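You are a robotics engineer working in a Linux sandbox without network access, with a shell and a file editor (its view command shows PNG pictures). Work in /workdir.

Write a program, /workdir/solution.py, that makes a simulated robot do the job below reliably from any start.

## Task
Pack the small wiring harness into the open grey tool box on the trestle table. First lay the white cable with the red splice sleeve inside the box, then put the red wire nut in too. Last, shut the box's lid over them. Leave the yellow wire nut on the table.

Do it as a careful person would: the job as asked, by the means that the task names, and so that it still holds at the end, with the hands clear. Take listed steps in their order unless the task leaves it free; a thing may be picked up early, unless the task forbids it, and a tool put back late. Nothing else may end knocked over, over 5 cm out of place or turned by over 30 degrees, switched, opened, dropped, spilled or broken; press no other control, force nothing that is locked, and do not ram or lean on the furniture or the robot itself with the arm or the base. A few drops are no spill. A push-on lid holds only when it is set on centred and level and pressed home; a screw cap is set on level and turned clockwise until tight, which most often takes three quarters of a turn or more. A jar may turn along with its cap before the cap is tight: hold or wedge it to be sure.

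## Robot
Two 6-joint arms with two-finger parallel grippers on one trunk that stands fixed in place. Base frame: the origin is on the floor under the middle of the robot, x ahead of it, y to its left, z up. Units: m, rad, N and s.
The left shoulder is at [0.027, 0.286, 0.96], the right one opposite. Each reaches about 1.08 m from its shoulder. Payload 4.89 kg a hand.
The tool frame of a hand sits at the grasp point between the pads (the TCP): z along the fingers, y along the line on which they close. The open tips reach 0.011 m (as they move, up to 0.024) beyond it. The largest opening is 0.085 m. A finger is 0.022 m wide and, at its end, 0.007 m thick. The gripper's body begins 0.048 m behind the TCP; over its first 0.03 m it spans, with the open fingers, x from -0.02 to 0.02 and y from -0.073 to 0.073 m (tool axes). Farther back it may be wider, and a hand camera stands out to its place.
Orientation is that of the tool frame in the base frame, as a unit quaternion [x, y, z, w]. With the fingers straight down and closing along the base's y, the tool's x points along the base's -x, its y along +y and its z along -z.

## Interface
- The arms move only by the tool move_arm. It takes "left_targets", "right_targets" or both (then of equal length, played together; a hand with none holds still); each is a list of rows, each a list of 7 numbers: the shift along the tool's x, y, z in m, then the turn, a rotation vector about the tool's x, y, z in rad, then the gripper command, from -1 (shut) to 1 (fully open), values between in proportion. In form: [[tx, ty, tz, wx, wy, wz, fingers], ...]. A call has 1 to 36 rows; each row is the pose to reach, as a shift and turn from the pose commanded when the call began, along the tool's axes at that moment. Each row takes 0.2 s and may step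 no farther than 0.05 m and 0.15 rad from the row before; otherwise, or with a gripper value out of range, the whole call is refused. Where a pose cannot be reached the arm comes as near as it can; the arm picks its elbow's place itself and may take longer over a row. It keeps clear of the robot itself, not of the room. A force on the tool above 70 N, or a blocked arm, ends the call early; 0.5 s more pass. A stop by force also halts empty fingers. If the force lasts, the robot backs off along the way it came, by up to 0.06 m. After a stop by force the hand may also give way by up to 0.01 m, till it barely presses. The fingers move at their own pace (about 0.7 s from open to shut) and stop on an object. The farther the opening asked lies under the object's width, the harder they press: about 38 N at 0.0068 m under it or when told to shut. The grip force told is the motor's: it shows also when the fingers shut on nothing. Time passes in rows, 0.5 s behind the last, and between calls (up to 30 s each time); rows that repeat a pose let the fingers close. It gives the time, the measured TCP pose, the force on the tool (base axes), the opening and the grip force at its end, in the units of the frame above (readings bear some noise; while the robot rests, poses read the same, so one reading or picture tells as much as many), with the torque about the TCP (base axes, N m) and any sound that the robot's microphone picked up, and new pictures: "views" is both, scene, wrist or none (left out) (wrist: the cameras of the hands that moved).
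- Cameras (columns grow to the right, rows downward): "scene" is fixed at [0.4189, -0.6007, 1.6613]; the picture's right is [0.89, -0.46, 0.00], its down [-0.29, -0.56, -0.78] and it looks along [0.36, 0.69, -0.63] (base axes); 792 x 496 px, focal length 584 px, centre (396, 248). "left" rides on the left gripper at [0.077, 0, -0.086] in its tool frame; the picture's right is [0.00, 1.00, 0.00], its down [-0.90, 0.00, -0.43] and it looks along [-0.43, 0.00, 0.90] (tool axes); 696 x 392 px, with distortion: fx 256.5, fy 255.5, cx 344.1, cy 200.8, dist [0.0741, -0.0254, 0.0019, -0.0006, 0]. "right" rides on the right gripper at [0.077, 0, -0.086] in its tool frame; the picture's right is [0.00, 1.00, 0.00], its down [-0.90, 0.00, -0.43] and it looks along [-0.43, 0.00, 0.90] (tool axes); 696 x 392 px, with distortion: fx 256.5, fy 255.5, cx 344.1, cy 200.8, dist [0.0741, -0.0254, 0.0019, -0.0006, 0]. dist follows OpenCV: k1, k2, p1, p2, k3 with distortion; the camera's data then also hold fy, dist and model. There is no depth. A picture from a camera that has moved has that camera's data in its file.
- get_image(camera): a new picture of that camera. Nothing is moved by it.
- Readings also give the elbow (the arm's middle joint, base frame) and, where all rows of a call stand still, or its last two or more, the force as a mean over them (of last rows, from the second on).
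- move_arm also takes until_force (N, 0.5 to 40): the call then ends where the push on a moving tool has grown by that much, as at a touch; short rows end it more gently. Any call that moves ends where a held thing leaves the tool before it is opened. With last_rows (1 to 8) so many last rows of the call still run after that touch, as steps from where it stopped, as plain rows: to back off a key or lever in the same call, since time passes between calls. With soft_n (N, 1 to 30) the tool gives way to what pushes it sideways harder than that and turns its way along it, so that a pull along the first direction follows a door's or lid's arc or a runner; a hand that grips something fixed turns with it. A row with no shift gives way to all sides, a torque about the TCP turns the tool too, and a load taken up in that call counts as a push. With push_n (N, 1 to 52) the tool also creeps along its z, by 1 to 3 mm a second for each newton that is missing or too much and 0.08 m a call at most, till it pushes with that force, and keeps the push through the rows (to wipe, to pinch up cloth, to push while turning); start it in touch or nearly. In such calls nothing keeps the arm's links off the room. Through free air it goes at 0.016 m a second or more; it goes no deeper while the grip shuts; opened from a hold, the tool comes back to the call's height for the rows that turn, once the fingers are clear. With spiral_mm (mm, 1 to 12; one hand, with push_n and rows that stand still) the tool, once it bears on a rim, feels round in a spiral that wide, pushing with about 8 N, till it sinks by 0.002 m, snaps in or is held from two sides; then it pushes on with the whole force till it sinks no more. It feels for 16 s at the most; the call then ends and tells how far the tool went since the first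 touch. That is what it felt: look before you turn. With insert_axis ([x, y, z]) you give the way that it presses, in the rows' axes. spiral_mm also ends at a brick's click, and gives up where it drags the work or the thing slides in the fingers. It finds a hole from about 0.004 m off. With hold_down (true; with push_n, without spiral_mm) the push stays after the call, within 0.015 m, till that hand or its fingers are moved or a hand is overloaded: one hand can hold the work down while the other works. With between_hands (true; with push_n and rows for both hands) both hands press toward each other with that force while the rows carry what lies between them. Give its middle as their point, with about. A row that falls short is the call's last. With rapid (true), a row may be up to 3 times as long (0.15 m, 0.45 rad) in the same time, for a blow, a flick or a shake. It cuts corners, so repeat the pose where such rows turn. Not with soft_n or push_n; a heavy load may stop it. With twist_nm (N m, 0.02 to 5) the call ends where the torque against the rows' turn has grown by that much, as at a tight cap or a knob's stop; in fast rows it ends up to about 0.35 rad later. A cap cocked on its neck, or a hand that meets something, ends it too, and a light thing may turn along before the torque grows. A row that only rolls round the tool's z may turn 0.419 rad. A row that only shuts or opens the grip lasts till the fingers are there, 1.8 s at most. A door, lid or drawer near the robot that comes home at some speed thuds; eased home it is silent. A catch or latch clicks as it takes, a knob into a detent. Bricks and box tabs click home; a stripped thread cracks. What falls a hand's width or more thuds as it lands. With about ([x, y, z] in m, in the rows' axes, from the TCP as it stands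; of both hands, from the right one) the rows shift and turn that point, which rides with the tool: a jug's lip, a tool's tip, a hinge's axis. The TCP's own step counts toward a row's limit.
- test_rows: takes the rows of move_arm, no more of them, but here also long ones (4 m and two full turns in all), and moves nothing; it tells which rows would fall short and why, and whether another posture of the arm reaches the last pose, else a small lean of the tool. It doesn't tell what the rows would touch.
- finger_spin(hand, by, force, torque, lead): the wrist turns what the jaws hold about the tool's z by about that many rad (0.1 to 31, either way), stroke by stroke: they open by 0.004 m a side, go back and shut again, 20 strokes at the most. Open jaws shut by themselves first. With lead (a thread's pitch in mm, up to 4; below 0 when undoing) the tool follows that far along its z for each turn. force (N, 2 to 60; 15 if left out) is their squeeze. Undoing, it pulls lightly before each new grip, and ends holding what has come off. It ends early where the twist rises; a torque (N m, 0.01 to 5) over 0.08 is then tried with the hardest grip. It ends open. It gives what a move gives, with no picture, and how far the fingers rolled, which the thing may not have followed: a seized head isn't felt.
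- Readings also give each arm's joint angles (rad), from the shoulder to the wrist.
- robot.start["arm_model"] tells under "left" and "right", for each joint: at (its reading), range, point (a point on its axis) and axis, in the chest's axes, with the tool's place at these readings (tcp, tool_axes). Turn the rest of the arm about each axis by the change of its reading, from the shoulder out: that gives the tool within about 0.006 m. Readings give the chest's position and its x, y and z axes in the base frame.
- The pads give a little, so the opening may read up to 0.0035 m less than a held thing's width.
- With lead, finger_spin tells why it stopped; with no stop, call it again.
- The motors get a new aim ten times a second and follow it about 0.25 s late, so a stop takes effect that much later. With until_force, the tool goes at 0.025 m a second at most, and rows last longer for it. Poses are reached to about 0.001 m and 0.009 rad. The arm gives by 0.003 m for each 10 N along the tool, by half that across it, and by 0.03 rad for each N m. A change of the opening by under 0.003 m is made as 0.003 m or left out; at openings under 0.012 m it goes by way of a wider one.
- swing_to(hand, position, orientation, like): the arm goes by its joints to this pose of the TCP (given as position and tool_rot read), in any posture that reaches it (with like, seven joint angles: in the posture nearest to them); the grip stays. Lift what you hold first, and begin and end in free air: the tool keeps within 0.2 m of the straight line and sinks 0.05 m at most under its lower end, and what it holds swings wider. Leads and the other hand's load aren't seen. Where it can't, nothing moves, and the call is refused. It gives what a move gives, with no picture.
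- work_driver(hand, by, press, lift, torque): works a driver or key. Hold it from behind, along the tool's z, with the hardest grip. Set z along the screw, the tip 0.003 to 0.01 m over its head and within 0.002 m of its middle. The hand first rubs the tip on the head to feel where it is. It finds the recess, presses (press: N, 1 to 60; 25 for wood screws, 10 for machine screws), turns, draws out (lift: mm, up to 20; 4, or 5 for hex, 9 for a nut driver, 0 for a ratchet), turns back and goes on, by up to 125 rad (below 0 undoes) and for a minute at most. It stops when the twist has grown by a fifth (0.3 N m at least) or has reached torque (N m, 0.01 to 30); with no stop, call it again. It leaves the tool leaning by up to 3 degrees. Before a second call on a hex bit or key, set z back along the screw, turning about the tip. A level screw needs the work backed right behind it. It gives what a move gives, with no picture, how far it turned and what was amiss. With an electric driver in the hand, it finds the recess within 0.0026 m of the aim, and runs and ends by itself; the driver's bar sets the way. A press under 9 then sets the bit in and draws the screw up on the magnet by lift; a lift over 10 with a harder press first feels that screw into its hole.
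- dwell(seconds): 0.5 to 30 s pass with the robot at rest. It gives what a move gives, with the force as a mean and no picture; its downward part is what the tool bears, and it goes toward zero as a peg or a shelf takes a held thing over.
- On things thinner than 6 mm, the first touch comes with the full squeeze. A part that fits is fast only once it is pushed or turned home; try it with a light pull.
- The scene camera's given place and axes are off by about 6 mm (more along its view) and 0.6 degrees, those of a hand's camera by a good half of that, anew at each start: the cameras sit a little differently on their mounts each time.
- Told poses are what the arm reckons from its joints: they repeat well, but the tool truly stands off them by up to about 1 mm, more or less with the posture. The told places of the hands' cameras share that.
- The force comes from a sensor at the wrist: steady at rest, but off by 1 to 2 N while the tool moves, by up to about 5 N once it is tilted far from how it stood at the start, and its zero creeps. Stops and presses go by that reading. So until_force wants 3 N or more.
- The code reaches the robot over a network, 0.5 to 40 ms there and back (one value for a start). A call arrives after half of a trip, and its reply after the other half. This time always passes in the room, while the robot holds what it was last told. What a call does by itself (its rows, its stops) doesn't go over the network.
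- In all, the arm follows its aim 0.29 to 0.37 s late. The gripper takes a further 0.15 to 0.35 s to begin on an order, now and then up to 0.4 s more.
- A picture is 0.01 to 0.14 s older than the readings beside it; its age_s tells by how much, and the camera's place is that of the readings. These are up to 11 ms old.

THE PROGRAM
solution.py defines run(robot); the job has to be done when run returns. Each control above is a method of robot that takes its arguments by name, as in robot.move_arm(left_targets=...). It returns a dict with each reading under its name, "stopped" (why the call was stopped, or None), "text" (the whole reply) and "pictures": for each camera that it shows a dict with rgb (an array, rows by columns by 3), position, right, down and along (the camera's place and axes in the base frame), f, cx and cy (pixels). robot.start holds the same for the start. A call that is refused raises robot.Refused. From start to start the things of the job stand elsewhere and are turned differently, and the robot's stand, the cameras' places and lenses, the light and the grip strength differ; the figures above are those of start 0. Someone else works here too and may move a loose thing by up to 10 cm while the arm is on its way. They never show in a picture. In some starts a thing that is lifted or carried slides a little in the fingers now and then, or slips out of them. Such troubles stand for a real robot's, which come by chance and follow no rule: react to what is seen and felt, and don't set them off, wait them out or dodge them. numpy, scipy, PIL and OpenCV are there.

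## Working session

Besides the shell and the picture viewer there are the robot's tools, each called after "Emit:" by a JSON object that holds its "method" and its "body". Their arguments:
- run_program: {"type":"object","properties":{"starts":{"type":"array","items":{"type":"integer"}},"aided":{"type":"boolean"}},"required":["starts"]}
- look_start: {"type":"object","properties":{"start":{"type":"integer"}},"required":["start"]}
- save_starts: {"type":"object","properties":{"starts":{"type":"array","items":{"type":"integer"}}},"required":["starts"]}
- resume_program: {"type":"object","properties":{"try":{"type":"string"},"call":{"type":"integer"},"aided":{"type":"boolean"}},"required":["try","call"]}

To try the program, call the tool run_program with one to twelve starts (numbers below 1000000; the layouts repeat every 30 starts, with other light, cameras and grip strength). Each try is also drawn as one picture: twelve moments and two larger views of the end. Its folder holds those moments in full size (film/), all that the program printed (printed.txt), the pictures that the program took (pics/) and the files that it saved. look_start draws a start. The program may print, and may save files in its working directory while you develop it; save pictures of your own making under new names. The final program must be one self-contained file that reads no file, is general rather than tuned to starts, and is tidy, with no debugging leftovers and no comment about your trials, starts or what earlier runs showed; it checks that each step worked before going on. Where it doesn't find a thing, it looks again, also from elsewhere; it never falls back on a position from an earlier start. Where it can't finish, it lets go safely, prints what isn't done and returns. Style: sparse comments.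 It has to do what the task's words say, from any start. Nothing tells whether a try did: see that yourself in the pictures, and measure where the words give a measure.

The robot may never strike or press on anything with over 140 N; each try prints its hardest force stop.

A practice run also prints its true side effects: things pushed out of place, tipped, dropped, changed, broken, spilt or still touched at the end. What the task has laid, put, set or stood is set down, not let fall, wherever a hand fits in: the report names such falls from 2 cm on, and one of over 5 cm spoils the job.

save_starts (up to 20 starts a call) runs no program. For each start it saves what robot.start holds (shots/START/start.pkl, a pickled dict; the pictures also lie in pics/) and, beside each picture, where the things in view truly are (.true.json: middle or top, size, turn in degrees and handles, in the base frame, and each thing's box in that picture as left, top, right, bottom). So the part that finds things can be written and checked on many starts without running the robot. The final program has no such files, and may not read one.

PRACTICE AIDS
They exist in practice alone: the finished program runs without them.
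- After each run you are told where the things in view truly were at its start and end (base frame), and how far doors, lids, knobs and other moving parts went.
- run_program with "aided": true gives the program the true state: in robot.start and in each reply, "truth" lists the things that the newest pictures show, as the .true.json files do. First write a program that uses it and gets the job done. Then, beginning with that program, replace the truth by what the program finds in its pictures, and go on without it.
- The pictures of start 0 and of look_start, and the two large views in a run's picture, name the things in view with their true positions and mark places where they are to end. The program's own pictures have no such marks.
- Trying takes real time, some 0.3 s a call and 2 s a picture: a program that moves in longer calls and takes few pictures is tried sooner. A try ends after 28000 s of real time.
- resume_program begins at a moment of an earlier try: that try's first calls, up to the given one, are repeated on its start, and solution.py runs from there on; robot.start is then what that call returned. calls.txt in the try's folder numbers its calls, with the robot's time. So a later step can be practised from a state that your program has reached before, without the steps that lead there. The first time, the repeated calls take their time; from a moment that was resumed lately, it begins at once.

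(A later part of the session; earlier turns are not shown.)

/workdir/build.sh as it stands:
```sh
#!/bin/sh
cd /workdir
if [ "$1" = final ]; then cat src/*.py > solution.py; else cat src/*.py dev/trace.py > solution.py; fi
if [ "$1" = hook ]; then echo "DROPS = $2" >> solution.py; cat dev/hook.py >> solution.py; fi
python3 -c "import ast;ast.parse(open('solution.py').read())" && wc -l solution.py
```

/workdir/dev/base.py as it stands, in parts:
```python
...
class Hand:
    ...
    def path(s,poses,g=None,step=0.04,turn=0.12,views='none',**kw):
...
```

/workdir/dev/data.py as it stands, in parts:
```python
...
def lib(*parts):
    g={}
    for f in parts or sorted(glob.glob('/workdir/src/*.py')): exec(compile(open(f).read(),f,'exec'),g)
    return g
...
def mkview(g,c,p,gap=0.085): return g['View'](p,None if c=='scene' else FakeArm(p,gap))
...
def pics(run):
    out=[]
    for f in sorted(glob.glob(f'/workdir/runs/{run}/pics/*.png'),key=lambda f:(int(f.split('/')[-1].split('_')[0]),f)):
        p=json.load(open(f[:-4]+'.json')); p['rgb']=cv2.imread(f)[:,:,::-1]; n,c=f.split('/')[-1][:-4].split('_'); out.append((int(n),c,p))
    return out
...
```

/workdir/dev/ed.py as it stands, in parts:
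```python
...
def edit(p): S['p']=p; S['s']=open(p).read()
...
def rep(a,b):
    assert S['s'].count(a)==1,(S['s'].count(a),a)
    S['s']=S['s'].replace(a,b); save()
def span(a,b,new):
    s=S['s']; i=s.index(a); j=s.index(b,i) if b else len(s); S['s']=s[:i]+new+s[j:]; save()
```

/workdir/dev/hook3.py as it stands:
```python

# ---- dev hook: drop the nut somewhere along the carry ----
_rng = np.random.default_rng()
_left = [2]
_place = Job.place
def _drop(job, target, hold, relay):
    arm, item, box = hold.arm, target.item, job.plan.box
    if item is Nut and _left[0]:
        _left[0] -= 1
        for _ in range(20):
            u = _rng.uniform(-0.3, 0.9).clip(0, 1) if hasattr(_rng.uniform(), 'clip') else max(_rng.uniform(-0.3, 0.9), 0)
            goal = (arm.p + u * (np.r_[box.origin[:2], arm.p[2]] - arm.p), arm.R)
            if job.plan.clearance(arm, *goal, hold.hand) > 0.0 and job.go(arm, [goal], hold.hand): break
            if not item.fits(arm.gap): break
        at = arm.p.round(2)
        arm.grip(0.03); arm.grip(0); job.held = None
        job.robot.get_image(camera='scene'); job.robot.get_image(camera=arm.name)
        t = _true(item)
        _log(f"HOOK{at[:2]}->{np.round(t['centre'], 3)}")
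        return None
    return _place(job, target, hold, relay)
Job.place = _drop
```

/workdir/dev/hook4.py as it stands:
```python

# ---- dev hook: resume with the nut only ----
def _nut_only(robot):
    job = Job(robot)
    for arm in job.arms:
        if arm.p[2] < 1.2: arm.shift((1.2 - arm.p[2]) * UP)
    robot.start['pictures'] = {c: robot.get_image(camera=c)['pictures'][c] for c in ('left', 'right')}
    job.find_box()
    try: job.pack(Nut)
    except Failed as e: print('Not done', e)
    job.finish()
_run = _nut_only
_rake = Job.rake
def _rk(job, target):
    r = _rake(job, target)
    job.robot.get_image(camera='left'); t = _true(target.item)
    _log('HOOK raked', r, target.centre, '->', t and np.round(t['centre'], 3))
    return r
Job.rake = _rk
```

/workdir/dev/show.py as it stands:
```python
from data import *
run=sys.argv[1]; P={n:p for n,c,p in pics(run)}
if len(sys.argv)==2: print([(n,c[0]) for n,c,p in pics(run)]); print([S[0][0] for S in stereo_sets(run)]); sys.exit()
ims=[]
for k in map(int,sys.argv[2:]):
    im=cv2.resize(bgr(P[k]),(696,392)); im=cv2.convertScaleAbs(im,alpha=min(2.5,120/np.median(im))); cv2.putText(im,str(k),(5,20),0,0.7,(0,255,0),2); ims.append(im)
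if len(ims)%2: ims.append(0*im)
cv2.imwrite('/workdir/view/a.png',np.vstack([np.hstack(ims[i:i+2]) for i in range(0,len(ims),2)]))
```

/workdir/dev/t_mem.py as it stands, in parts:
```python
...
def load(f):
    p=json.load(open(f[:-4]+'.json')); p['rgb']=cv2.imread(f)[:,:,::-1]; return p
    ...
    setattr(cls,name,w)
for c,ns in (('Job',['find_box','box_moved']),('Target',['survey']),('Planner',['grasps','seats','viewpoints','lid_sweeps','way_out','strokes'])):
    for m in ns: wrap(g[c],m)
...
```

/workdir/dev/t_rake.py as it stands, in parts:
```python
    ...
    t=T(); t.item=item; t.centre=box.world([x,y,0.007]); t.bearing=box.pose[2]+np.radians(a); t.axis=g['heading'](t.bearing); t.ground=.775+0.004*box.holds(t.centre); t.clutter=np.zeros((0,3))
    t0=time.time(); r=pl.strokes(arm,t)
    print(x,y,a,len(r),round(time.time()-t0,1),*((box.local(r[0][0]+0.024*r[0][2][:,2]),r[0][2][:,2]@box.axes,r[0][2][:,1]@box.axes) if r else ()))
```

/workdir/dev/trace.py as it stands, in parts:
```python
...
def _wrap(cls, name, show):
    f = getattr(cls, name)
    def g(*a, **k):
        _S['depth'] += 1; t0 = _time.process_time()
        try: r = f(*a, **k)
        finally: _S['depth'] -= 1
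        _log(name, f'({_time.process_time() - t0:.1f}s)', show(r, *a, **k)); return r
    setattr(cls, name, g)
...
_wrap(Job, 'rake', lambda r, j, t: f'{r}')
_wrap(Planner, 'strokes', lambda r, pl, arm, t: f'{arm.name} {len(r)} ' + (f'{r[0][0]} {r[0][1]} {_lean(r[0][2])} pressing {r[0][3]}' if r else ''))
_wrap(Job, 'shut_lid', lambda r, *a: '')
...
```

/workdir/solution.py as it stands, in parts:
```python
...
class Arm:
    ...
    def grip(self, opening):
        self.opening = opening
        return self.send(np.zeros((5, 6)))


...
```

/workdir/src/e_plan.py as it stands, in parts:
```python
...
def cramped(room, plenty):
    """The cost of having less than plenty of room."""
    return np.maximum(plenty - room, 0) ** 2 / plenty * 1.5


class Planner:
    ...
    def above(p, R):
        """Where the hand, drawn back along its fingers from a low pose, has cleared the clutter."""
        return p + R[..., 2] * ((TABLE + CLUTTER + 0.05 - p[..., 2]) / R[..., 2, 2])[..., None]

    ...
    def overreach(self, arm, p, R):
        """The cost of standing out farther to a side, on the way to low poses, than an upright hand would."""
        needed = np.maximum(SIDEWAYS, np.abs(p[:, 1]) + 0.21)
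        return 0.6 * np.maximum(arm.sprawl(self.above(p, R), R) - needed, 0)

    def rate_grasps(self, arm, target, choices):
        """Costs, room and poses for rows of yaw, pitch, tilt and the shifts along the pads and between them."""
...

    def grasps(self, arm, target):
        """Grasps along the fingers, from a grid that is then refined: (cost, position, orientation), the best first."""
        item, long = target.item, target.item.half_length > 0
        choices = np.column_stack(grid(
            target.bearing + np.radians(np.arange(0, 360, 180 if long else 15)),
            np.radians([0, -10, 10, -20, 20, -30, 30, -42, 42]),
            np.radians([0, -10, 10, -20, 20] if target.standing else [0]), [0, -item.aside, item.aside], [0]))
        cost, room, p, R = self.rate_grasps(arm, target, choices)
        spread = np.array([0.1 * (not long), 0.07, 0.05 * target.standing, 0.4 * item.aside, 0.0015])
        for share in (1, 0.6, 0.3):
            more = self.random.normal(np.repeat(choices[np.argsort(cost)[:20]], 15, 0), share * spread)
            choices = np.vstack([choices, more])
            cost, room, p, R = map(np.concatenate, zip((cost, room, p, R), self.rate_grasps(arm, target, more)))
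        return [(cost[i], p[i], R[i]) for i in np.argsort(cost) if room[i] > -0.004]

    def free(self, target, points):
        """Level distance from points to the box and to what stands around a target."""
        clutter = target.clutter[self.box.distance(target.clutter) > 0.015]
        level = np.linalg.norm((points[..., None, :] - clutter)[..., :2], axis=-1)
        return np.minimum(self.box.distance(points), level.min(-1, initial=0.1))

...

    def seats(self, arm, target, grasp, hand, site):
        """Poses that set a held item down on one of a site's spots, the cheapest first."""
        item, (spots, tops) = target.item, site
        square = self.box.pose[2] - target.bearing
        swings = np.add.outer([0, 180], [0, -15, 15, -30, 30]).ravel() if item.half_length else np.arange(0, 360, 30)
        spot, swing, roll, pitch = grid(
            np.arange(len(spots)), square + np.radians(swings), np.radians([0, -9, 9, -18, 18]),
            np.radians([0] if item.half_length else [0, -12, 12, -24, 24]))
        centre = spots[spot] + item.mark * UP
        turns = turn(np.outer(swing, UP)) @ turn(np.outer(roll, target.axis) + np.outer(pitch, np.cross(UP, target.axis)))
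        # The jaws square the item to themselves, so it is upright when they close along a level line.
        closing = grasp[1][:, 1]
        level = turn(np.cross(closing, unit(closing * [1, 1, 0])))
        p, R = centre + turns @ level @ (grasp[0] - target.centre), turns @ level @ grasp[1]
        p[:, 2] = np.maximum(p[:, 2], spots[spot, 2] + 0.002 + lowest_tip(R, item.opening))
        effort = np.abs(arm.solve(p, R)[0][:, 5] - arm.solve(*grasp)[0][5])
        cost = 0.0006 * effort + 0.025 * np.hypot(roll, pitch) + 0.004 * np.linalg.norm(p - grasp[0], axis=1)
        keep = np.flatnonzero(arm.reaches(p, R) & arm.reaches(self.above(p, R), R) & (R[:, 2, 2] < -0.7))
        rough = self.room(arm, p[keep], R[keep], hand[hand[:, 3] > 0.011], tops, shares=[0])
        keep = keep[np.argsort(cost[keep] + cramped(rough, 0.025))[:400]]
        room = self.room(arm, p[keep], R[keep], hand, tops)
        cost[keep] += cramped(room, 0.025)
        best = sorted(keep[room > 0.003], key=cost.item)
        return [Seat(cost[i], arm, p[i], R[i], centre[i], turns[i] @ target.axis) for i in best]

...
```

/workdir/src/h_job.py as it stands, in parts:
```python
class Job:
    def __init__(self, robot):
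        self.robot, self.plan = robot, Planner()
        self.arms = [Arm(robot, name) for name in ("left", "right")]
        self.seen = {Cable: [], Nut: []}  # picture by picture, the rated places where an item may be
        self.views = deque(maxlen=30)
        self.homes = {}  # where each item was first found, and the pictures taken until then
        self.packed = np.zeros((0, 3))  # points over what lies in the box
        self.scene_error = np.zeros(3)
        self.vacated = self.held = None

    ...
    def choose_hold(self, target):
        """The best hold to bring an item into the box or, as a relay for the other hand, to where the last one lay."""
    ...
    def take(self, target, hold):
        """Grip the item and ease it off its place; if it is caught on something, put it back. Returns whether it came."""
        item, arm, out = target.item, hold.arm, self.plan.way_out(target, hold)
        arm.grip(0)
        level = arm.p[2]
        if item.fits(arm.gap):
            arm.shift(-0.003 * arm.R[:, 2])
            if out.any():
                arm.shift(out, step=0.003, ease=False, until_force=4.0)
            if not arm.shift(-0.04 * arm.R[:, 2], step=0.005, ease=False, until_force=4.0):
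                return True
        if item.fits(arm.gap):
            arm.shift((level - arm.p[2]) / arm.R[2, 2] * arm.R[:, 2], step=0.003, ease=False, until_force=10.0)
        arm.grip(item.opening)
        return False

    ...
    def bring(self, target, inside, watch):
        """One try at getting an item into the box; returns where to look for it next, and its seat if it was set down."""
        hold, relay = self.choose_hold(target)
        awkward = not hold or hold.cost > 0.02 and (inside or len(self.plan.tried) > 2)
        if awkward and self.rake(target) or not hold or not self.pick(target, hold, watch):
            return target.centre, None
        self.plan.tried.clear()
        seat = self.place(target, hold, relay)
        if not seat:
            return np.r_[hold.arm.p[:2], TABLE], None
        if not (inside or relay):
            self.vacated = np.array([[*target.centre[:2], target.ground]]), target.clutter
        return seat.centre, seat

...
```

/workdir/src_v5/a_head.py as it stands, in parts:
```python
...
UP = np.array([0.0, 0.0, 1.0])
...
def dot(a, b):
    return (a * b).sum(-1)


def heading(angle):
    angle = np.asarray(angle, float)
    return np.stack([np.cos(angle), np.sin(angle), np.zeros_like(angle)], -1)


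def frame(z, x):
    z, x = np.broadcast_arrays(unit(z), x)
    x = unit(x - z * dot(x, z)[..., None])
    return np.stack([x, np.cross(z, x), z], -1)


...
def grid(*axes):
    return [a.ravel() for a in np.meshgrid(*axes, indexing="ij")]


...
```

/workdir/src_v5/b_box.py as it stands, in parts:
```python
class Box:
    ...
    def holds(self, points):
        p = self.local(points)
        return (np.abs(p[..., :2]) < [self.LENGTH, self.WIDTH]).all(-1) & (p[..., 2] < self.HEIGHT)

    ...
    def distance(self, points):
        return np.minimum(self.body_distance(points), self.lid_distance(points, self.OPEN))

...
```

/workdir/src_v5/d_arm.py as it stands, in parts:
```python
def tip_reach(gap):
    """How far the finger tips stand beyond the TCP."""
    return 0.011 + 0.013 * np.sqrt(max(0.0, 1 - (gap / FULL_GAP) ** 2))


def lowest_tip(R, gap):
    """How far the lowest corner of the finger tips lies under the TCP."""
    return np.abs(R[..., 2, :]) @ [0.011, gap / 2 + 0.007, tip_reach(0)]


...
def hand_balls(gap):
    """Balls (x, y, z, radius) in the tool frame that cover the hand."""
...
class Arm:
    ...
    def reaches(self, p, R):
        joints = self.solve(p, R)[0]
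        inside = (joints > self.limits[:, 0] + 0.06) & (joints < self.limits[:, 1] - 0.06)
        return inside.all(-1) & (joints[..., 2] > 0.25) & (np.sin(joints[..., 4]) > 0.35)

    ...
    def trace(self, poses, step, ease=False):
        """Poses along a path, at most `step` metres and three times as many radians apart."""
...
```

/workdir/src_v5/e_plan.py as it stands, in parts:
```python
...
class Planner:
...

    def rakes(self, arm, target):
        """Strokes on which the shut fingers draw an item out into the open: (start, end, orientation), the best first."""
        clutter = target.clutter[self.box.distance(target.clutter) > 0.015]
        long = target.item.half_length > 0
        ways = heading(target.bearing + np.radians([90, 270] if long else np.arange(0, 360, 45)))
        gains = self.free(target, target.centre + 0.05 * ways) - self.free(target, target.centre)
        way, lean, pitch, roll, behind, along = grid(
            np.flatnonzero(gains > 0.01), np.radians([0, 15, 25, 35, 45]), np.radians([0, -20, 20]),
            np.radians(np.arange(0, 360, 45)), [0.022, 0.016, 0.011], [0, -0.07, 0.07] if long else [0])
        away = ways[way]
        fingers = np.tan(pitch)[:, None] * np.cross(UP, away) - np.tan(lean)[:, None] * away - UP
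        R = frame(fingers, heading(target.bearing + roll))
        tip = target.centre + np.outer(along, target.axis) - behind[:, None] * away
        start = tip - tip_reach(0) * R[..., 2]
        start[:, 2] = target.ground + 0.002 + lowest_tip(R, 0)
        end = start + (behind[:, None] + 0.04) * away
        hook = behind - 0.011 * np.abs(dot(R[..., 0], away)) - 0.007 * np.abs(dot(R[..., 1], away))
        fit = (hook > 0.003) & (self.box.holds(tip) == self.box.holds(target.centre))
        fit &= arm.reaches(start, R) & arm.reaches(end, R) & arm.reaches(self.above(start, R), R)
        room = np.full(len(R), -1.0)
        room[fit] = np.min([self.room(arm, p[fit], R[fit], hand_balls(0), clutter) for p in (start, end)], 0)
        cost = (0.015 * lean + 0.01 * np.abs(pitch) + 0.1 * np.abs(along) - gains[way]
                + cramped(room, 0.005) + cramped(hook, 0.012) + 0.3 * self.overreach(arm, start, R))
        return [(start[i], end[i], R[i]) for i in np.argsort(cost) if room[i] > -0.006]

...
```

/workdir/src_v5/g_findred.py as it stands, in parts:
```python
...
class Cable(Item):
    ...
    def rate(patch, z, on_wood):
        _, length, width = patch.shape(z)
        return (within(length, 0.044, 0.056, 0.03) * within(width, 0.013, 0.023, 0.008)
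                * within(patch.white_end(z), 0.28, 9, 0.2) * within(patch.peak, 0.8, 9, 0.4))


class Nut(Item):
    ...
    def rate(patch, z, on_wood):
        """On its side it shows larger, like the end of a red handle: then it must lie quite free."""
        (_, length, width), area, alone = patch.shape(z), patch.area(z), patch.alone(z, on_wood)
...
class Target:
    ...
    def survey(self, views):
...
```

```bash
cd /workdir && cp src_v5/h_job.py src/h_job.py && cp src_v5/e_plan.py src/e_plan.py && python3 - <<'EOF'
import sys; sys.path.insert(0,'dev')
from ed import *
edit('src/e_plan.py')
span("    def grasps(self, arm, target):","    def free(self, target, points):",'''    def search(self, rate, choices, spread):
        """Rate rows of choices, then random ones ever closer to the best; returns what `rate` does, the cheapest first."""
        rated = rate(choices)
        for share in (1, 0.6, 0.3):
            more = self.random.normal(np.repeat(choices[np.argsort(rated[0])[:20]], 15, 0), share * np.array(spread))
            choices, rated = np.vstack([choices, more]), [np.concatenate(pair) for pair in zip(rated, rate(more))]
        return sorted(zip(*rated), key=lambda row: row[0])

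    def grasps(self, arm, target):
        """Grasps along the fingers: (cost, position, orientation), the best first."""
        item, long = target.item, target.item.half_length > 0
        choices = np.column_stack(grid(
            target.bearing + np.radians(np.arange(0, 360, 180 if long else 15)),
            np.radians([0, -10, 10, -20, 20, -30, 30, -42, 42]),
            np.radians([0, -10, 10, -20, 20] if target.standing else [0]), [0, -item.aside, item.aside], [0]))
        spread = 0.1 * (not long), 0.07, 0.05 * target.standing, 0.4 * item.aside, 0.0015
        found = self.search(lambda rows: self.rate_grasps(arm, target, rows), choices, spread)
        return [(cost, p, R) for cost, room, p, R in found if room > -0.004]

''')
span("    def rakes(self, arm, target):","    def seats(self, arm, target, grasp, hand, site):",'''    def gains(self, arm, target, bearings):
        """How much more in the open and within easy reach an item is after a stroke in each direction."""
        places = target.centre + np.vstack([np.zeros(3), 0.05 * heading(bearings)])
        ease = self.free(target, places) - 0.5 * np.maximum(np.linalg.norm(places - arm.base, axis=1) - 0.95, 0)
        return ease[1:] - ease[0]

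    def rate_rakes(self, arm, target, choices):
        """Costs, room and strokes for rows of bearing, lean, pitch, roll and the tip's place behind and beside an item."""
        bearing, lean, pitch, roll, behind, beside = choices.T
        away, across, gains = heading(bearing), heading(bearing + np.pi / 2), self.gains(arm, target, bearing)
        R = frame(np.tan(pitch)[:, None] * across - np.tan(lean)[:, None] * away - UP, heading(bearing + roll))
        tip = target.centre + beside[:, None] * across - behind[:, None] * away
        start = tip - tip_reach(0) * R[..., 2]
        start[:, 2] = target.ground + 0.002 + lowest_tip(R, 0)
        end = start + (behind[:, None] + 0.04) * away
        deep, wide = (np.abs(dot(R[..., 0], v)) * 0.011 + np.abs(dot(R[..., 1], v)) * 0.007 for v in (away, across))
        hook, cover = behind - deep, wide + 0.9 * target.item.half_length - np.abs(beside)
        fit = (gains > 0.01) & (hook > 0.003) & (cover > 0.001) & (self.box.holds(tip) == self.box.holds(target.centre))
        fit &= arm.reaches(start, R) & arm.reaches(end, R) & arm.reaches(self.above(start, R), R)
        clutter, room = target.clutter[self.box.distance(target.clutter) > 0.015], np.full(len(R), -1.0)
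        room[fit] = np.min([self.room(arm, p[fit], R[fit], hand_balls(0), clutter) for p in (start, end)], 0)
        cost = (0.015 * np.abs(lean) + 0.01 * np.abs(pitch) + 0.1 * np.abs(beside) - 0.5 * gains + cramped(room, 0.005)
                + cramped(hook, 0.012) + cramped(cover, 0.006) + 0.3 * self.overreach(arm, start, R))
        return cost, room, start, end, R

    def rakes(self, arm, target):
        """Strokes on which the shut fingers draw an item out into the open: (start, end, orientation), the best first."""
        long = target.item.half_length > 0
        bearings = target.bearing + np.radians([90, 270] if long else np.arange(0, 360, 30))
        choices = np.column_stack(grid(
            bearings[np.argsort(-self.gains(arm, target, bearings))[:5]], np.radians([0, 15, 25, 35, 45]),
            np.radians([0, -20, 20]), np.radians(np.arange(0, 360, 45)), [0.022, 0.016, 0.011],
            np.array([0, -1, 1]) * (0.07 if long else 0.005)))
        spread = 0.2 * (not long), 0.08, 0.12, 0.25, 0.003, 0.002
        found = self.search(lambda rows: self.rate_rakes(arm, target, rows), choices, spread)
        return [stroke for _, room, *stroke in found if room > -0.006]

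''')
edit('dev/trace.py')
rep("_wrap(Planner, 'strokes',","_wrap(Planner, 'rakes',")
rep(" pressing {r[0][3]}","")
EOF
cd dev && sed -i 's/pl.strokes(/pl.rakes(/' t_286.py t_rake.py && sed -i "s/'strokes'\]/'rakes']/" t_mem.py && cat > t_286.py <<'EOF'
from data import *
import time
g=lib(); np.set_printoptions(precision=3,suppress=True,linewidth=220)
class Rb: start=pickle.load(open('/workdir/shots/286/start.pkl','rb'))
arm=g['Arm'](Rb,'left'); pl=g['Planner'](); pl.box=box=g['Box'](0.69,-0.1,-np.pi/2)
last={}
rr=pl.search
def spy(*a): last['f']=rr(*a); return last['f']
pl.search=spy
P=pics('035_start286'); idx={q[0]:i for i,q in enumerate(P)}
for k in (117,143,159,175,190):
    V=[mkview(g,c,p) for _,c,p in P[idx[k]:idx[k]+6]]
    guess={117:[1.03,.19,.782]}.get(k,[1.056,.184,.782])
    seen=[s for s in (g['best_near'](g['Nut'],v,box,np.array(guess),0.04) for v in V) if s]
    t=g['Target'](g['Nut'],[s.patch for s in seen],box); t.survey(V[:5])
    t0=time.time(); pl.grasps(arm,t); c,room,p,R=last['f'][0]; print(k,t.centre,t.standing,f'{time.time()-t0:.1f}s grasp cost {c*1e3:.0f} room {room*1e3:.1f}',R[:,2],R[:,1])
    t0=time.time(); pl.rakes(arm,t); c,room,s,e,R=last['f'][0]; print(f'     {time.time()-t0:.1f}s rake cost {c*1e3:.0f} room {room*1e3:.1f} tip',((s+0.024*R[:,2]-t.centre)*1e3).round(),'stroke',((e-s)*1e3).round(),R[:,2],R[:,1])
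EOF
python3 t_286.py
```

```text
117 [1.021 0.185 0.78 ] True 1.7s grasp cost 29 room 5.5 [ 0.299  0.003 -0.954] [ 0.878 -0.392  0.274]
     8.8s rake cost -3 room 1.7 tip [22. -7.  2.] stroke [-62.   7.   0.] [ 0.418  0.016 -0.908] [ 0.749 -0.571  0.335]
143 [1.058 0.184 0.782] False 1.7s grasp cost 95 room -13.4 [ 0.411 -0.205 -0.888] [-0.446 -0.895  0.   ]
     8.9s rake cost 9 room -0.8 tip [22. -4.  0.] stroke [-61.  -1.   0.] [ 0.634  0.    -0.774] [ 0.772 -0.069  0.632]
159 [1.059 0.183 0.782] False 1.5s grasp cost 92 room -12.7 [ 0.514  0.109 -0.851] [-0.207  0.978  0.   ]
     6.8s rake cost 11 room -0.4 tip [16. -6.  2.] stroke [-55.  -3.   0.] [ 0.764 -0.016 -0.645] [0.633 0.215 0.744]
175 [1.059 0.183 0.782] False 1.2s grasp cost 95 room -11.3 [ 0.741  0.075 -0.667] [-0.101  0.995  0.   ]
     5.7s rake cost 3 room -0.1 tip [24. -4.  1.] stroke [-63.  -4.   0.] [ 0.621 -0.022 -0.784] [ 0.766 -0.196  0.612]
190 [1.059 0.183 0.782] False 1.8s grasp cost 98 room -13.9 [ 0.411 -0.216 -0.886] [0.465 0.885 0.   ]
     7.6s rake cost 2 room 0.0 tip [17. -6. -1.] stroke [-57.  -5.   0.] [ 0.543 -0.025 -0.839] [ 0.836 -0.078  0.544]
```

```bash
cd /workdir && python3 - <<'EOF'
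import sys; sys.path.insert(0,'dev')
from ed import *
edit('src/h_job.py')
rep("""        self.packed = np.zeros((0, 3))""","""        self.gripped = {}  # where the fingers first closed on each item
        self.packed = np.zeros((0, 3))""")
rep("""        arm.grip(0)
        level = arm.p[2]
""","""        arm.grip(0)
        self.gripped.setdefault(item, target.centre)
        level = arm.p[2]
""")
rep("""        hold, relay = self.choose_hold(target)
        awkward = not hold or hold.cost > 0.02 and (inside or len(self.plan.tried) > 2)
""","""        fallen = np.linalg.norm(target.centre - self.gripped.get(target.item, target.centre)) > 0.01
        target.standing = target.standing and not fallen
        hold, relay = self.choose_hold(target)
        awkward = not hold or hold.cost > 0.02 and (fallen and watch or len(self.plan.tried) > 2)
""")
EOF
./build.sh && cat dev/hook4.py >> solution.py
```

```text
1402 solution.py
```

Emit:
{"method": "resume_program", "body": {"try": "035_start286", "call": 116, "aided": true}}

```text
start 286: the program ran to its end; ended at 448 s after 77 calls; force stops 0; side effects: none; picture: runs/039_start286/film.png
truly, at the start (base frame, m): sleeved cable splice middle [0.679, 0.226, 0.78], turned 143.0 degrees; tool box middle [0.69, -0.1, 0.836], turned -90.0 degrees; wire nut middle [0.952, 0.205, 0.788], turned -23.0 degrees; tool box lid middle [0.865, -0.1, 0.992], turned to 105.0 degrees (shut 0.0, open 105.0)
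truly, at the end (base frame, m): sleeved cable splice middle [0.69, -0.043, 0.784], turned 121.0 degrees; tool box middle [0.69, -0.1, 0.837], turned -90.0 degrees; wire nut middle [0.706, -0.065, 0.795], turned -150.0 degrees; tool box lid middle [0.865, -0.1, 0.992], turned to 105.0 degrees (shut 0.0, open 105.0)
truly, parts that move: tool box lid turns from 0 (shut) to 105 (open) degrees: 105 at the start, 105 to 105 on the way, 105 at the end; third cleat screw slides from 0 (shut) to 16 (open) mm: -0 at the start, -0 to -0 on the way, -0 at the end; second cleat screw slides from 0 (shut) to 10 (open) mm: 0 at the start, 0 to 0 on the way, 0 at the end; screw gun chuck turns from 0 (shut) to 360 (open) degrees: -0 at the start, -0 to -0 on the way, -0 at the end; first cleat screw slides from 0 (shut) to 10 (open) mm: 0 at the start, 0 to 0 on the way, 0 at the end; screw gun trigger slides from 0 (shut) to 8 (open) mm: -0 at the start, -0 to -0 on the way, -0 at the end; screw gun direction switch slides from 0 (shut) to 8 (open) mm: 0 at the start, 0 to 0 on the way, 0 at the end; pack five release button turns from 0 (shut) to 12 (open) degrees: -0 at the start, -0 to -0 on the way, -0 at the end
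```

```bash
cd /workdir && cut -c1-190 $(ls -td runs/*_start286 | head -1)/log.txt | grep -v "look_at\|right" | head -30; cat dev/brief.py
```

```text
[ 258.4]  . left {} [0.9561 0.2335 1.1273] F [-1.1 -0.8 -0.3] gap 0.0849 None ['left hand out of reach, approached as far as the arm can: row 6 (row 6: joint 3 at its end (1 is at the should
[ 280.7]  find_box (6.9s) [ 0.6905 -0.0929] 270.3 err [0.4608 7.1166] 0.3
[ 312.5]    measure (1.1s) the red wire nut [1.0589 0.1825 0.7824] r 0.79 yaw 180 ground 0.775 miss 2.8 pts 9630 ERR [ 2.9 -1.5  0.4]
[ 312.5]    handling (1.8s) left none
[ 312.5]      rakes (8.4s) left 350 [1.063  0.1767 0.8015] [1.005  0.179  0.8015] z [ 0.57 -0.04 -0.82] y [0.82 0.07 0.57]
[ 342.7]      . left {'until_force': 6.0} [1.0632 0.1765 0.8118] F [-1.4  0.8  1.2] gap 0.0 stopped in row 10 (left hand): the force on the tool changed by as much as was asked; the  []
[ 350.7]    rake (8.4s) True
[ 350.7]    HOOK raked True [1.0589 0.1825 0.7824] -> [0.999 0.186 0.782]
[ 379.7]    measure (1.3s) the red wire nut [1.0014 0.1857 0.7813] r 1.00 yaw -176 ground 0.775 miss 0.3 pts 9060 ERR [ 2.4 -0.3 -0.7]
[ 379.7]    handling (3.6s) left [0.9968 0.1863 0.8018] z [ 0.21  0.   -0.98] y [-0.02  1.    0.  ] cost 7.4
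[ 393.3]      shows_in (0.0s) True
[ 398.4]      shows_in (0.0s) True
[ 398.4]      way_out (0.5s) [0. 0. 0.]
[ 401.2]      grip 0 -> 0.0168 [0.9975 0.186  0.8021]
[ 407.2]    pick (0.6s) True left gap 0.0168
[ 412.5]    box_moved (1.2s) False [ 0.6905 -0.0929] 270.3 err [0.4608 7.1166] 0.3
[ 422.9]      . left {'until_force': 4.0} [ 0.7028 -0.0634  0.812 ] F [-0.3  0.1 -1. ] gap 0.0165 stopped in row 7 (left hand): the force on the tool changed by as much as was asked; the c [
[ 425.2]      grip 0.036 -> 0.036 [ 0.7028 -0.0634  0.8122]
[ 428.3]    set_down (0.0s) True local [-0.0293  0.0134  0.0318] z [ 0.1  -0.19 -0.98] y [0.88 0.47 0.  ] cost 2.0
[ 442.3]  pack (22.1s) the red wire nut [-0.025  0.015  0.026]
[ 447.9]  cpu 29.2
import sys,glob,re
for run in sys.argv[1:]:
  for d in sorted(glob.glob(f'/workdir/runs/{run}_start*'),key=lambda d:int(d.split('start')[-1])):
    out=[]; looks=0
    for l in open(glob.glob(d+'/**/log.txt',recursive=True)[0]):
        l=re.sub(r' +',' ',l.rstrip()); t=l[1:l.index(']')].strip().split('.')[0]; nums=lambda s:np_(s)
        m=re.search
        if 'find_box' in l: out.append('box'+(str([round(float(x)) for x in m(r'err \[(.*?)\]',l).group(1).split()]) if 'err' in l else ''))
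        elif 'look_at' in l: out.append('l' if 'None' in l else 'H' if '0.17 ' in l.split(']')[2] else 'L')
        elif ' measure ' in l: out.append('m-none' if 'ground' not in l else ('C' if 'cable' in l else 'N')+(m(r'ground (\S+)',l).group(1) if 'ground 0.775' not in l else ''))
        elif 'handling' in l: out.append(l.split(') ')[1][0]+('-' if 'none' in l else m(r'cost (\d+)',l).group(1)))
        elif 'left the tool' in l: out.append(f'SLIP@{t}z'+m(r'\] ?F',l).string.split('] F')[0].split()[-1][:4])
        elif 'shows_in' in l and 'False' in l: out.append(f'GONE@{t}')
        elif 'thud' in l: out.append('thud')
        elif 'click' in l: out.append('click')
        elif 'heard' in l: out.append(l[l.index('heard'):])
        elif ' . ' in l and 'until_force' in l and "3.0" not in l.split('}')[0]:
            gap=float(m(r'gap (\S+)',l).group(1)); f=m(r"': (\d+)",l).group(1)
            if gap>0.03 or gap<0.002 or f!='4' or 'row 9' not in l and 'row 8' not in l and 'row 7' not in l: out.append(f'TOUCH{f}@{t}')
        elif ' . ' in l and 'push_n' not in l and 'until_force' not in l: out.append('STOP '+l[-80:])
        elif 'push_n' in l and '15.0}' not in l and '3.0}' not in l: out.append('press+')
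        elif 'grip 0 ->' in l: out.append('g'+str(round(1000*float(m(r'-> (\S+)',l).group(1)))))
        elif 'set_down' in l: out.append('set' if 'True' in l else 'NOSET')
        elif 'box_moved' in l and 'True' in l: out.append('BOXMOVED')
        elif 'go FAILED' in l: out.append('nogo')
        elif ' pack ' in l: out.append('|')
        elif ' rake ' in l: out.append('RAKE' if 'True' in l else 'norake')
        elif 'shut_lid' in l: out.append('shut')
        elif 'HOOK' in l: out.append(l[l.index('HOOK'):])
    print(d.split('/')[-1],' '.join(out),open(d+'/printed.txt').read().strip()[:200] if glob.glob(d+'/printed.txt') else '')
```

```bash
cd /workdir && ./build.sh && cat dev/hook3.py >> solution.py
```

```text
1402 solution.py
```

Emit:
{"method": "run_program", "body": {"starts": [196,181,195,187,207,205,202,192], "aided": true}}

```text
start 196: the program ran to its end; ended at 380 s after 160 calls; force stops 0; side effects: none; picture: runs/040_start196/film.png
truly, at the start (base frame, m): sleeved cable splice middle [0.679, 0.226, 0.78], turned 143.0 degrees; tool box middle [0.69, -0.1, 0.836], turned -90.0 degrees; wire nut middle [0.952, 0.205, 0.788], turned -23.0 degrees; tool box lid middle [0.865, -0.1, 0.992], turned to 105.0 degrees (shut 0.0, open 105.0)
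truly, at the end (base frame, m): sleeved cable splice middle [0.689, -0.051, 0.784], turned 120.0 degrees; tool box middle [0.689, -0.1, 0.836], turned -90.0 degrees; wire nut middle [0.676, -0.178, 0.786], turned -25.0 degrees; tool box lid middle [0.688, -0.1, 0.942], turned to -0.0 degrees (shut 0.0, open 105.0)
truly, parts that move: tool box lid turns from 0 (shut) to 105 (open) degrees: 105 at the start, -0 to 105 on the way, -0 at the end; screw gun chuck turns from 0 (shut) to 360 (open) degrees: -0 at the start, -0 to -0 on the way, -0 at the end; screw gun direction switch slides from 0 (shut) to 8 (open) mm: 0 at the start, 0 to 0 on the way, 0 at the end; screw gun trigger slides from 0 (shut) to 8 (open) mm: -0 at the start, -0 to -0 on the way, -0 at the end; pack five release button turns from 0 (shut) to 12 (open) degrees: -0 at the start, -0 to -0 on the way, -0 at the end; third cleat screw slides from 0 (shut) to 16 (open) mm: -0 at the start, -0 to -0 on the way, -0 at the end; second cleat screw slides from 0 (shut) to 10 (open) mm: 0 at the start, 0 to 0 on the way, 0 at the end; first cleat screw slides from 0 (shut) to 10 (open) mm: 0 at the start, 0 to 0 on the way, 0 at the end

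start 181: the program ran to its end; ended at 358 s after 178 calls; force stops 0; side effects: table wirenut1 was dropped, not set down; wire nut was let fall 16 cm into its place; picture: runs/040_start181/film.png
truly, at the start (base frame, m): sleeved cable splice middle [0.665, 0.39, 0.78], turned 48.0 degrees; tool box middle [0.69, -0.1, 0.836], turned -90.0 degrees; wire nut middle [0.982, 0.312, 0.788], turned -93.0 degrees; tool box lid middle [0.865, -0.1, 0.992], turned to 105.0 degrees (shut 0.0, open 105.0)
truly, at the end (base frame, m): sleeved cable splice middle [0.706, -0.023, 0.784], turned 60.0 degrees; tool box middle [0.69, -0.1, 0.837], turned -90.0 degrees; wire nut middle [0.974, 0.436, 0.782], turned 123.0 degrees; tool box lid middle [0.865, -0.1, 0.992], turned to 105.0 degrees (shut 0.0, open 105.0)
truly, parts that move: tool box lid turns from 0 (shut) to 105 (open) degrees: 105 at the start, 105 to 105 on the way, 105 at the end; screw gun chuck turns from 0 (shut) to 360 (open) degrees: -0 at the start, -0 to -0 on the way, -0 at the end; third cleat screw slides from 0 (shut) to 16 (open) mm: -0 at the start, -0 to -0 on the way, -0 at the end; screw gun direction switch slides from 0 (shut) to 8 (open) mm: 0 at the start, 0 to 0 on the way, 0 at the end; second cleat screw slides from 0 (shut) to 10 (open) mm: 0 at the start, 0 to 0 on the way, 0 at the end; screw gun trigger slides from 0 (shut) to 8 (open) mm: -0 at the start, -0 to -0 on the way, -0 at the end; first cleat screw slides from 0 (shut) to 10 (open) mm: 0 at the start, 0 to 0 on the way, 0 at the end; table charger switch turns from 0 (shut) to 52 (open) degrees: -0 at the start, -0 to -0 on the way, -0 at the end
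Not done: put the red wire nut in, shut the lid (the red wire nut was not found)

start 195: the program ran to its end; ended at 836 s after 371 calls; force stops 0; side effects: none; picture: runs/040_start195/film.png
truly, at the start (base frame, m): sleeved cable splice middle [0.754, 0.307, 0.78], turned -92.0 degrees; tool box middle [0.74, -0.2, 0.836], turned -90.0 degrees; wire nut middle [1.008, 0.127, 0.788], turned 148.0 degrees; tool box lid middle [0.915, -0.2, 0.992], turned to 105.0 degrees (shut 0.0, open 105.0)
truly, at the end (base frame, m): sleeved cable splice middle [0.743, -0.127, 0.784], turned 59.0 degrees; tool box middle [0.74, -0.2, 0.837], turned -90.0 degrees; wire nut middle [1.007, 0.129, 0.788], turned 124.0 degrees; tool box lid middle [0.915, -0.2, 0.992], turned to 105.0 degrees (shut 0.0, open 105.0)
truly, parts that move: tool box lid turns from 0 (shut) to 105 (open) degrees: 105 at the start, 105 to 105 on the way, 105 at the end; screw gun chuck turns from 0 (shut) to 360 (open) degrees: -0 at the start, -0 to -0 on the way, -0 at the end; third cleat screw slides from 0 (shut) to 16 (open) mm: -0 at the start, -0 to -0 on the way, -0 at the end; first cleat screw slides from 0 (shut) to 10 (open) mm: 0 at the start, 0 to 0 on the way, 0 at the end; second cleat screw slides from 0 (shut) to 10 (open) mm: 0 at the start, 0 to 0 on the way, 0 at the end; pack six release button turns from 0 (shut) to 12 (open) degrees: -0 at the start, -0 to -0 on the way, -0 at the end; table charger switch turns from 0 (shut) to 52 (open) degrees: -0 at the start, -0 to -0 on the way, -0 at the end; screw gun trigger slides from 0 (shut) to 8 (open) mm: -0 at the start, -0 to -0 on the way, -0 at the end
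Not done: put the red wire nut in, shut the lid (the red wire nut could not be picked up)

start 187: the program did not end by itself; ended at 316 s after 170 calls; force stops 0; side effects: table wirenut1 was dropped, not set down; wire nut was let fall 17 cm into its place; picture: runs/040_start187/film.png
truly, at the start (base frame, m): sleeved cable splice middle [0.686, 0.339, 0.78], turned 125.0 degrees; tool box middle [0.69, -0.15, 0.836], turned -90.0 degrees; wire nut middle [0.977, 0.232, 0.788], turned 70.0 degrees; tool box lid middle [0.865, -0.15, 0.992], turned to 105.0 degrees (shut 0.0, open 105.0)
truly, at the end (base frame, m): sleeved cable splice middle [0.688, -0.098, 0.784], turned 105.0 degrees; tool box middle [0.69, -0.15, 0.837], turned -90.0 degrees; wire nut middle [0.985, -0.017, 0.782], turned 156.0 degrees; tool box lid middle [0.865, -0.15, 0.992], turned to 105.0 degrees (shut 0.0, open 105.0); third cleat screw middle [0.9, 0.23, 0.808], slid to -0.0 (shut 0.0, open 0.016); second cleat screw middle [0.9, 0.28, 0.819], slid to 0.0 (shut 0.0, open 0.01); screw gun chuck middle [0.914, 0.096, 0.807], turned to 0.0 degrees (shut 0.0, open 360.0); wire nut middle [0.9, 0.155, 0.788], turned 0.0 degrees; screw gun direction switch middle [0.928, -0.002, 0.813], slid to 0.0 (shut 0.0, open 0.008); screw gun middle [0.941, -0.009, 0.809], turned 75.0 degrees; screw gun trigger middle [0.954, 0.004, 0.809], slid to -0.0 (shut 0.0, open 0.008); single wall box middle [1.04, 0.2, 0.81], turned 9.0 degrees; screw box middle [1.13, 0.24, 0.872], turned -70.0 degrees; pack five release button middle [1.067, 0.011, 0.812], turned to -0.0 degrees (shut 0.0, open 12.0); battery pack middle [1.054, -0.044, 0.812], turned 75.0 degrees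; screw box middle [1.13, 0.24, 0.807], turned -80.0 degrees
truly, parts that move: tool box lid turns from 0 (shut) to 105 (open) degrees: 105 at the start, 105 to 105 on the way, 105 at the end; screw gun chuck turns from 0 (shut) to 360 (open) degrees: -0 at the start, -0 to -0 on the way, 0 at the end; screw gun direction switch slides from 0 (shut) to 8 (open) mm: 0 at the start, 0 to 0 on the way, 0 at the end; third cleat screw slides from 0 (shut) to 16 (open) mm: -0 at the start, -0 to -0 on the way, -0 at the end; screw gun trigger slides from 0 (shut) to 8 (open) mm: -0 at the start, -0 to -0 on the way, -0 at the end; second cleat screw slides from 0 (shut) to 10 (open) mm: 0 at the start, 0 to 0 on the way, 0 at the end; first cleat screw slides from 0 (shut) to 10 (open) mm: 0 at the start, 0 to 0 on the way, 0 at the end; pack five release button turns from 0 (shut) to 12 (open) degrees: -0 at the start, -0 to -0 on the way, -0 at the end

start 207: the program ran to its end; ended at 590 s after 241 calls; force stops 0; side effects: screw gun chuck was changed; picture: runs/040_start207/film.png
truly, at the start (base frame, m): sleeved cable splice middle [0.692, 0.15, 0.78], turned -117.0 degrees; tool box middle [0.692, -0.284, 0.836], turned 88.0 degrees; wire nut middle [0.97, 0.379, 0.788], turned 41.0 degrees; tool box lid middle [0.517, -0.278, 0.992], turned to 105.0 degrees (shut 0.0, open 105.0)
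truly, at the end (base frame, m): sleeved cable splice middle [0.682, -0.236, 0.784], turned -121.0 degrees; tool box middle [0.692, -0.284, 0.836], turned 88.0 degrees; wire nut middle [0.719, -0.332, 0.786], turned 152.0 degrees; tool box lid middle [0.693, -0.284, 0.942], turned to -0.0 degrees (shut 0.0, open 105.0)
truly, parts that move: tool box lid turns from 0 (shut) to 105 (open) degrees: 105 at the start, -0 to 105 on the way, -0 at the end; screw gun chuck turns from 0 (shut) to 360 (open) degrees: -0 at the start, -36.7 to -0 on the way, -36.7 at the end; screw gun direction switch slides from 0 (shut) to 8 (open) mm: 0 at the start, 0 to 0 on the way, 0 at the end; screw gun trigger slides from 0 (shut) to 8 (open) mm: -0 at the start, -0 to -0 on the way, -0 at the end; third cleat screw slides from 0 (shut) to 16 (open) mm: -0 at the start, -0 to -0 on the way, -0 at the end; second cleat screw slides from 0 (shut) to 10 (open) mm: 0 at the start, 0 to 0 on the way, 0 at the end; first cleat screw slides from 0 (shut) to 10 (open) mm: 0 at the start, 0 to 0 on the way, 0 at the end; pack six release button turns from 0 (shut) to 12 (open) degrees: -0 at the start, -0 to -0 on the way, -0 at the end

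start 205: the program ran to its end; ended at 357 s after 151 calls; force stops 0; side effects: table wirenut1 was dropped, not set down; wire nut was let fall 16 cm into its place; picture: runs/040_start205/film.png
truly, at the start (base frame, m): sleeved cable splice middle [0.763, 0.423, 0.78], turned -27.0 degrees; tool box middle [0.747, -0.077, 0.836], turned 92.0 degrees; wire nut middle [1.035, 0.341, 0.788], turned 99.0 degrees; tool box lid middle [0.572, -0.084, 0.992], turned to 105.0 degrees (shut 0.0, open 105.0)
truly, at the end (base frame, m): sleeved cable splice middle [0.728, -0.003, 0.784], turned 63.0 degrees; tool box middle [0.747, -0.077, 0.836], turned 92.0 degrees; wire nut middle [0.827, 0.017, 0.786], turned -160.0 degrees; tool box lid middle [0.748, -0.077, 0.942], turned to -0.0 degrees (shut 0.0, open 105.0)
truly, parts that move: tool box lid turns from 0 (shut) to 105 (open) degrees: 105 at the start, -0 to 105 on the way, -0 at the end; screw gun chuck turns from 0 (shut) to 360 (open) degrees: -0 at the start, -0 to -0 on the way, -0 at the end; first cleat screw slides from 0 (shut) to 10 (open) mm: 0 at the start, 0 to 0 on the way, 0 at the end; second cleat screw slides from 0 (shut) to 10 (open) mm: 0 at the start, 0 to 0 on the way, 0 at the end; third cleat screw slides from 0 (shut) to 16 (open) mm: -0 at the start, -0 to -0 on the way, -0 at the end; screw gun direction switch slides from 0 (shut) to 8 (open) mm: 0 at the start, 0 to 0 on the way, 0 at the end; screw gun trigger slides from 0 (shut) to 8 (open) mm: -0 at the start, -0 to -0 on the way, -0 at the end; table charger switch turns from 0 (shut) to 52 (open) degrees: -0 at the start, -0 to -0 on the way, -0 at the end

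start 202: the program ran to its end; ended at 405 s after 189 calls; force stops 0; side effects: table wirenut1 on the floor; picture: runs/040_start202/film.png
truly, at the start (base frame, m): sleeved cable splice middle [0.641, 0.314, 0.78], turned -156.0 degrees; tool box middle [0.69, -0.15, 0.836], turned -90.0 degrees; wire nut middle [0.964, 0.166, 0.788], turned 84.0 degrees; tool box lid middle [0.865, -0.15, 0.992], turned to 105.0 degrees (shut 0.0, open 105.0)
truly, at the end (base frame, m): sleeved cable splice middle [0.688, -0.097, 0.784], turned 120.0 degrees; tool box middle [0.69, -0.15, 0.837], turned -90.0 degrees; wire nut middle [0.58, 0.158, 0.013], turned -89.0 degrees; tool box lid middle [0.865, -0.15, 0.992], turned to 105.0 degrees (shut 0.0, open 105.0)
truly, parts that move: tool box lid turns from 0 (shut) to 105 (open) degrees: 105 at the start, 105 to 105 on the way, 105 at the end; screw gun chuck turns from 0 (shut) to 360 (open) degrees: -0 at the start, -0 to -0 on the way, -0 at the end; screw gun direction switch slides from 0 (shut) to 8 (open) mm: 0 at the start, 0 to 0 on the way, 0 at the end; screw gun trigger slides from 0 (shut) to 8 (open) mm: -0 at the start, -0 to -0 on the way, -0 at the end; third cleat screw slides from 0 (shut) to 16 (open) mm: -0 at the start, -0 to -0 on the way, -0 at the end; pack five release button turns from 0 (shut) to 12 (open) degrees: -0 at the start, -0 to -0 on the way, -0 at the end; second cleat screw slides from 0 (shut) to 10 (open) mm: 0 at the start, 0 to 0 on the way, 0 at the end; first cleat screw slides from 0 (shut) to 10 (open) mm: 0 at the start, 0 to 0 on the way, 0 at the end
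Not done: put the red wire nut in, shut the lid (the red wire nut was not found)

start 192: the program ran to its end; ended at 524 s after 227 calls; force stops 0; side effects: none; picture: runs/040_start192/film.png
truly, at the start (base frame, m): sleeved cable splice middle [0.748, 0.293, 0.78], turned -68.0 degrees; tool box middle [0.69, -0.15, 0.836], turned -90.0 degrees; wire nut middle [0.968, 0.183, 0.788], turned 112.0 degrees; tool box lid middle [0.865, -0.15, 0.992], turned to 105.0 degrees (shut 0.0, open 105.0)
truly, at the end (base frame, m): sleeved cable splice middle [0.691, -0.125, 0.784], turned -83.0 degrees; tool box middle [0.689, -0.15, 0.836], turned -90.0 degrees; wire nut middle [0.671, -0.273, 0.786], turned -9.0 degrees; tool box lid middle [0.688, -0.15, 0.942], turned to -0.0 degrees (shut 0.0, open 105.0)
truly, parts that move: tool box lid turns from 0 (shut) to 105 (open) degrees: 105 at the start, -0 to 105 on the way, -0 at the end; screw gun chuck turns from 0 (shut) to 360 (open) degrees: -0 at the start, -0 to -0 on the way, -0 at the end; screw gun direction switch slides from 0 (shut) to 8 (open) mm: 0 at the start, 0 to 0 on the way, 0 at the end; screw gun trigger slides from 0 (shut) to 8 (open) mm: -0 at the start, -0 to -0 on the way, -0 at the end; second cleat screw slides from 0 (shut) to 10 (open) mm: 0 at the start, 0 to 0 on the way, 0 at the end; third cleat screw slides from 0 (shut) to 16 (open) mm: -0 at the start, -0 to -0 on the way, -0 at the end; first cleat screw slides from 0 (shut) to 10 (open) mm: 0 at the start, 0 to 0 on the way, 0 at the end; pack five release button turns from 0 (shut) to 12 (open) degrees: -0 at the start, -0 to -0 on the way, -0 at the end
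```

```bash
cd /workdir && python3 dev/brief.py $(ls -td runs/* | head -1 | sed 's/runs.//; s/_.*//') | cut -c1-700
```

```text
040_start181 box[0, 3] L C l5 g12 set | L N l8 g24 thud g0 HOOK[0.96 0.32]->[0.974 0.436 0.782] L L H H L H L H H H H H H H L L H H H H L m-none L m-none L L m-none L L L l H L L L m-none Not done: put the red wire nut in, shut the lid (the red wire nut was not found)
040_start187 box[-3, 1] L C l2 GONE@57 L L C l2 g12 SLIP@104z0.91 L C l2 g12 set | L N l8 g23 thud g0 HOOK[0.95 0.23]->[0.974 0.193 0.782] L L N l9 g14 thud g0 HOOK[0.94 0.18]->[ 0.985 -0.017 0.782] L L H L m-none L N l- r- l- r- 
040_start192 box[-1, 1] L C l2 g12 SLIP@73z0.97 thud nogo L L C l2 g12 SLIP@111z0.82 L C l4 g12 set | L N l8 g16 thud g0 HOOK[ 0.75 -0.07]->[ 0.684 -0.019 0.786] L L N0.779 l8 TOUCH4@279 L N0.779 l9 g28 thud g0 HOOK[ 0.67 -0.04]->[ 0.769 -0.09 0.786] L L N0.779 l30 r30 TOUCH4@385 TOUCH6@388 RAKE L N0.779 l16 g17 set | press+ click shut 
040_start195 box[3, -2] L C l2 GONE@65 L L C l4 g12 set | L N l20 g16 TOUCH4@182 L N l26 r- g16 L N l24 norake GONE@277 L N l30 r- norake g16 TOUCH4@330 L N l27 r- TOUCH6@390 TOUCH8@392 RAKE L N l18 g16 TOUCH4@434 L N l25 r- g16 TOUCH4@486 TOUCH4@487 L N l26 r- TOUCH8@540 RAKE L N l18 GONE@583 L N l16 g16 TOUCH4@629 L N l26 r- g16 TOUCH4@680 TOUCH4@681 L N l35 r- TOUCH8@735 RAKE L N l22 GONE@777 L N l22 g16 TOUCH4@823 TOUCH4@824 Not done: put the red wire nut in, shut the lid (the red wire nut could not be picked up)
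040_start196 box[0, -1] L C l1 g12 set | L N l15 g16 thud g0 HOOK[0.94 0.21]->[0.937 0.214 0.782] L N l30 r- TOUCH6@191 TOUCH8@194 RAKE L N l20 g29 thud g0 HOOK[ 0.75 -0.02]->[ 0.632 -0.079 0.786] L L N0.779 l12 g17 set | click shut 
040_start202 box[-1, 4] L C l2 g12 set | L N l12 g24 thud g0 HOOK[0.92 0.15]->[0.608 0.244 0.786] L L L N l4 g16 thud g0 HOOK[0.62 0.1 ]->[0.58 0.158 0.013] L L H H H H H H H H H H H H H H L m-none L L L L L L m-none L l L L l L l H H Not done: put the red wire nut in, shut the lid (the red wire nut was not found)
040_start205 box[0, -2] L C l13 g12 set | L N l25 r- g24 thud g0 HOOK[0.82 0.04]->[0.824 0.068 0.786] L N0.779 l- r- l- r- norake L N0.779 l- r- l- r- norake L N0.779 l- r- l- r- norake L N0.779 l- r- l- r- TOUCH6@282 RAKE L L N0.779 | click shut 
040_start207 box[5, -2] L C l17 g12 set | L N l36 r- g16 thud g0 HOOK[0.88 0.17]->[0.891 0.154 0.782] L N l48 r- RAKE L L N l24 RAKE L L N l28 r- RAKE L L N l28 r56 norake g17 thud g0 HOOK[0.75 0.12]->[0.846 0.086 0.782] L L N l32 r- TOUCH4@415 TOUCH6@418 RAKE L L N l29 r- RAKE L L N l27 r62 norake g19 set | click shut 
```

```bash
cd /workdir && python3 dev/show.py 040_start195 82 104 156 159
```

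```text
(no output)
```

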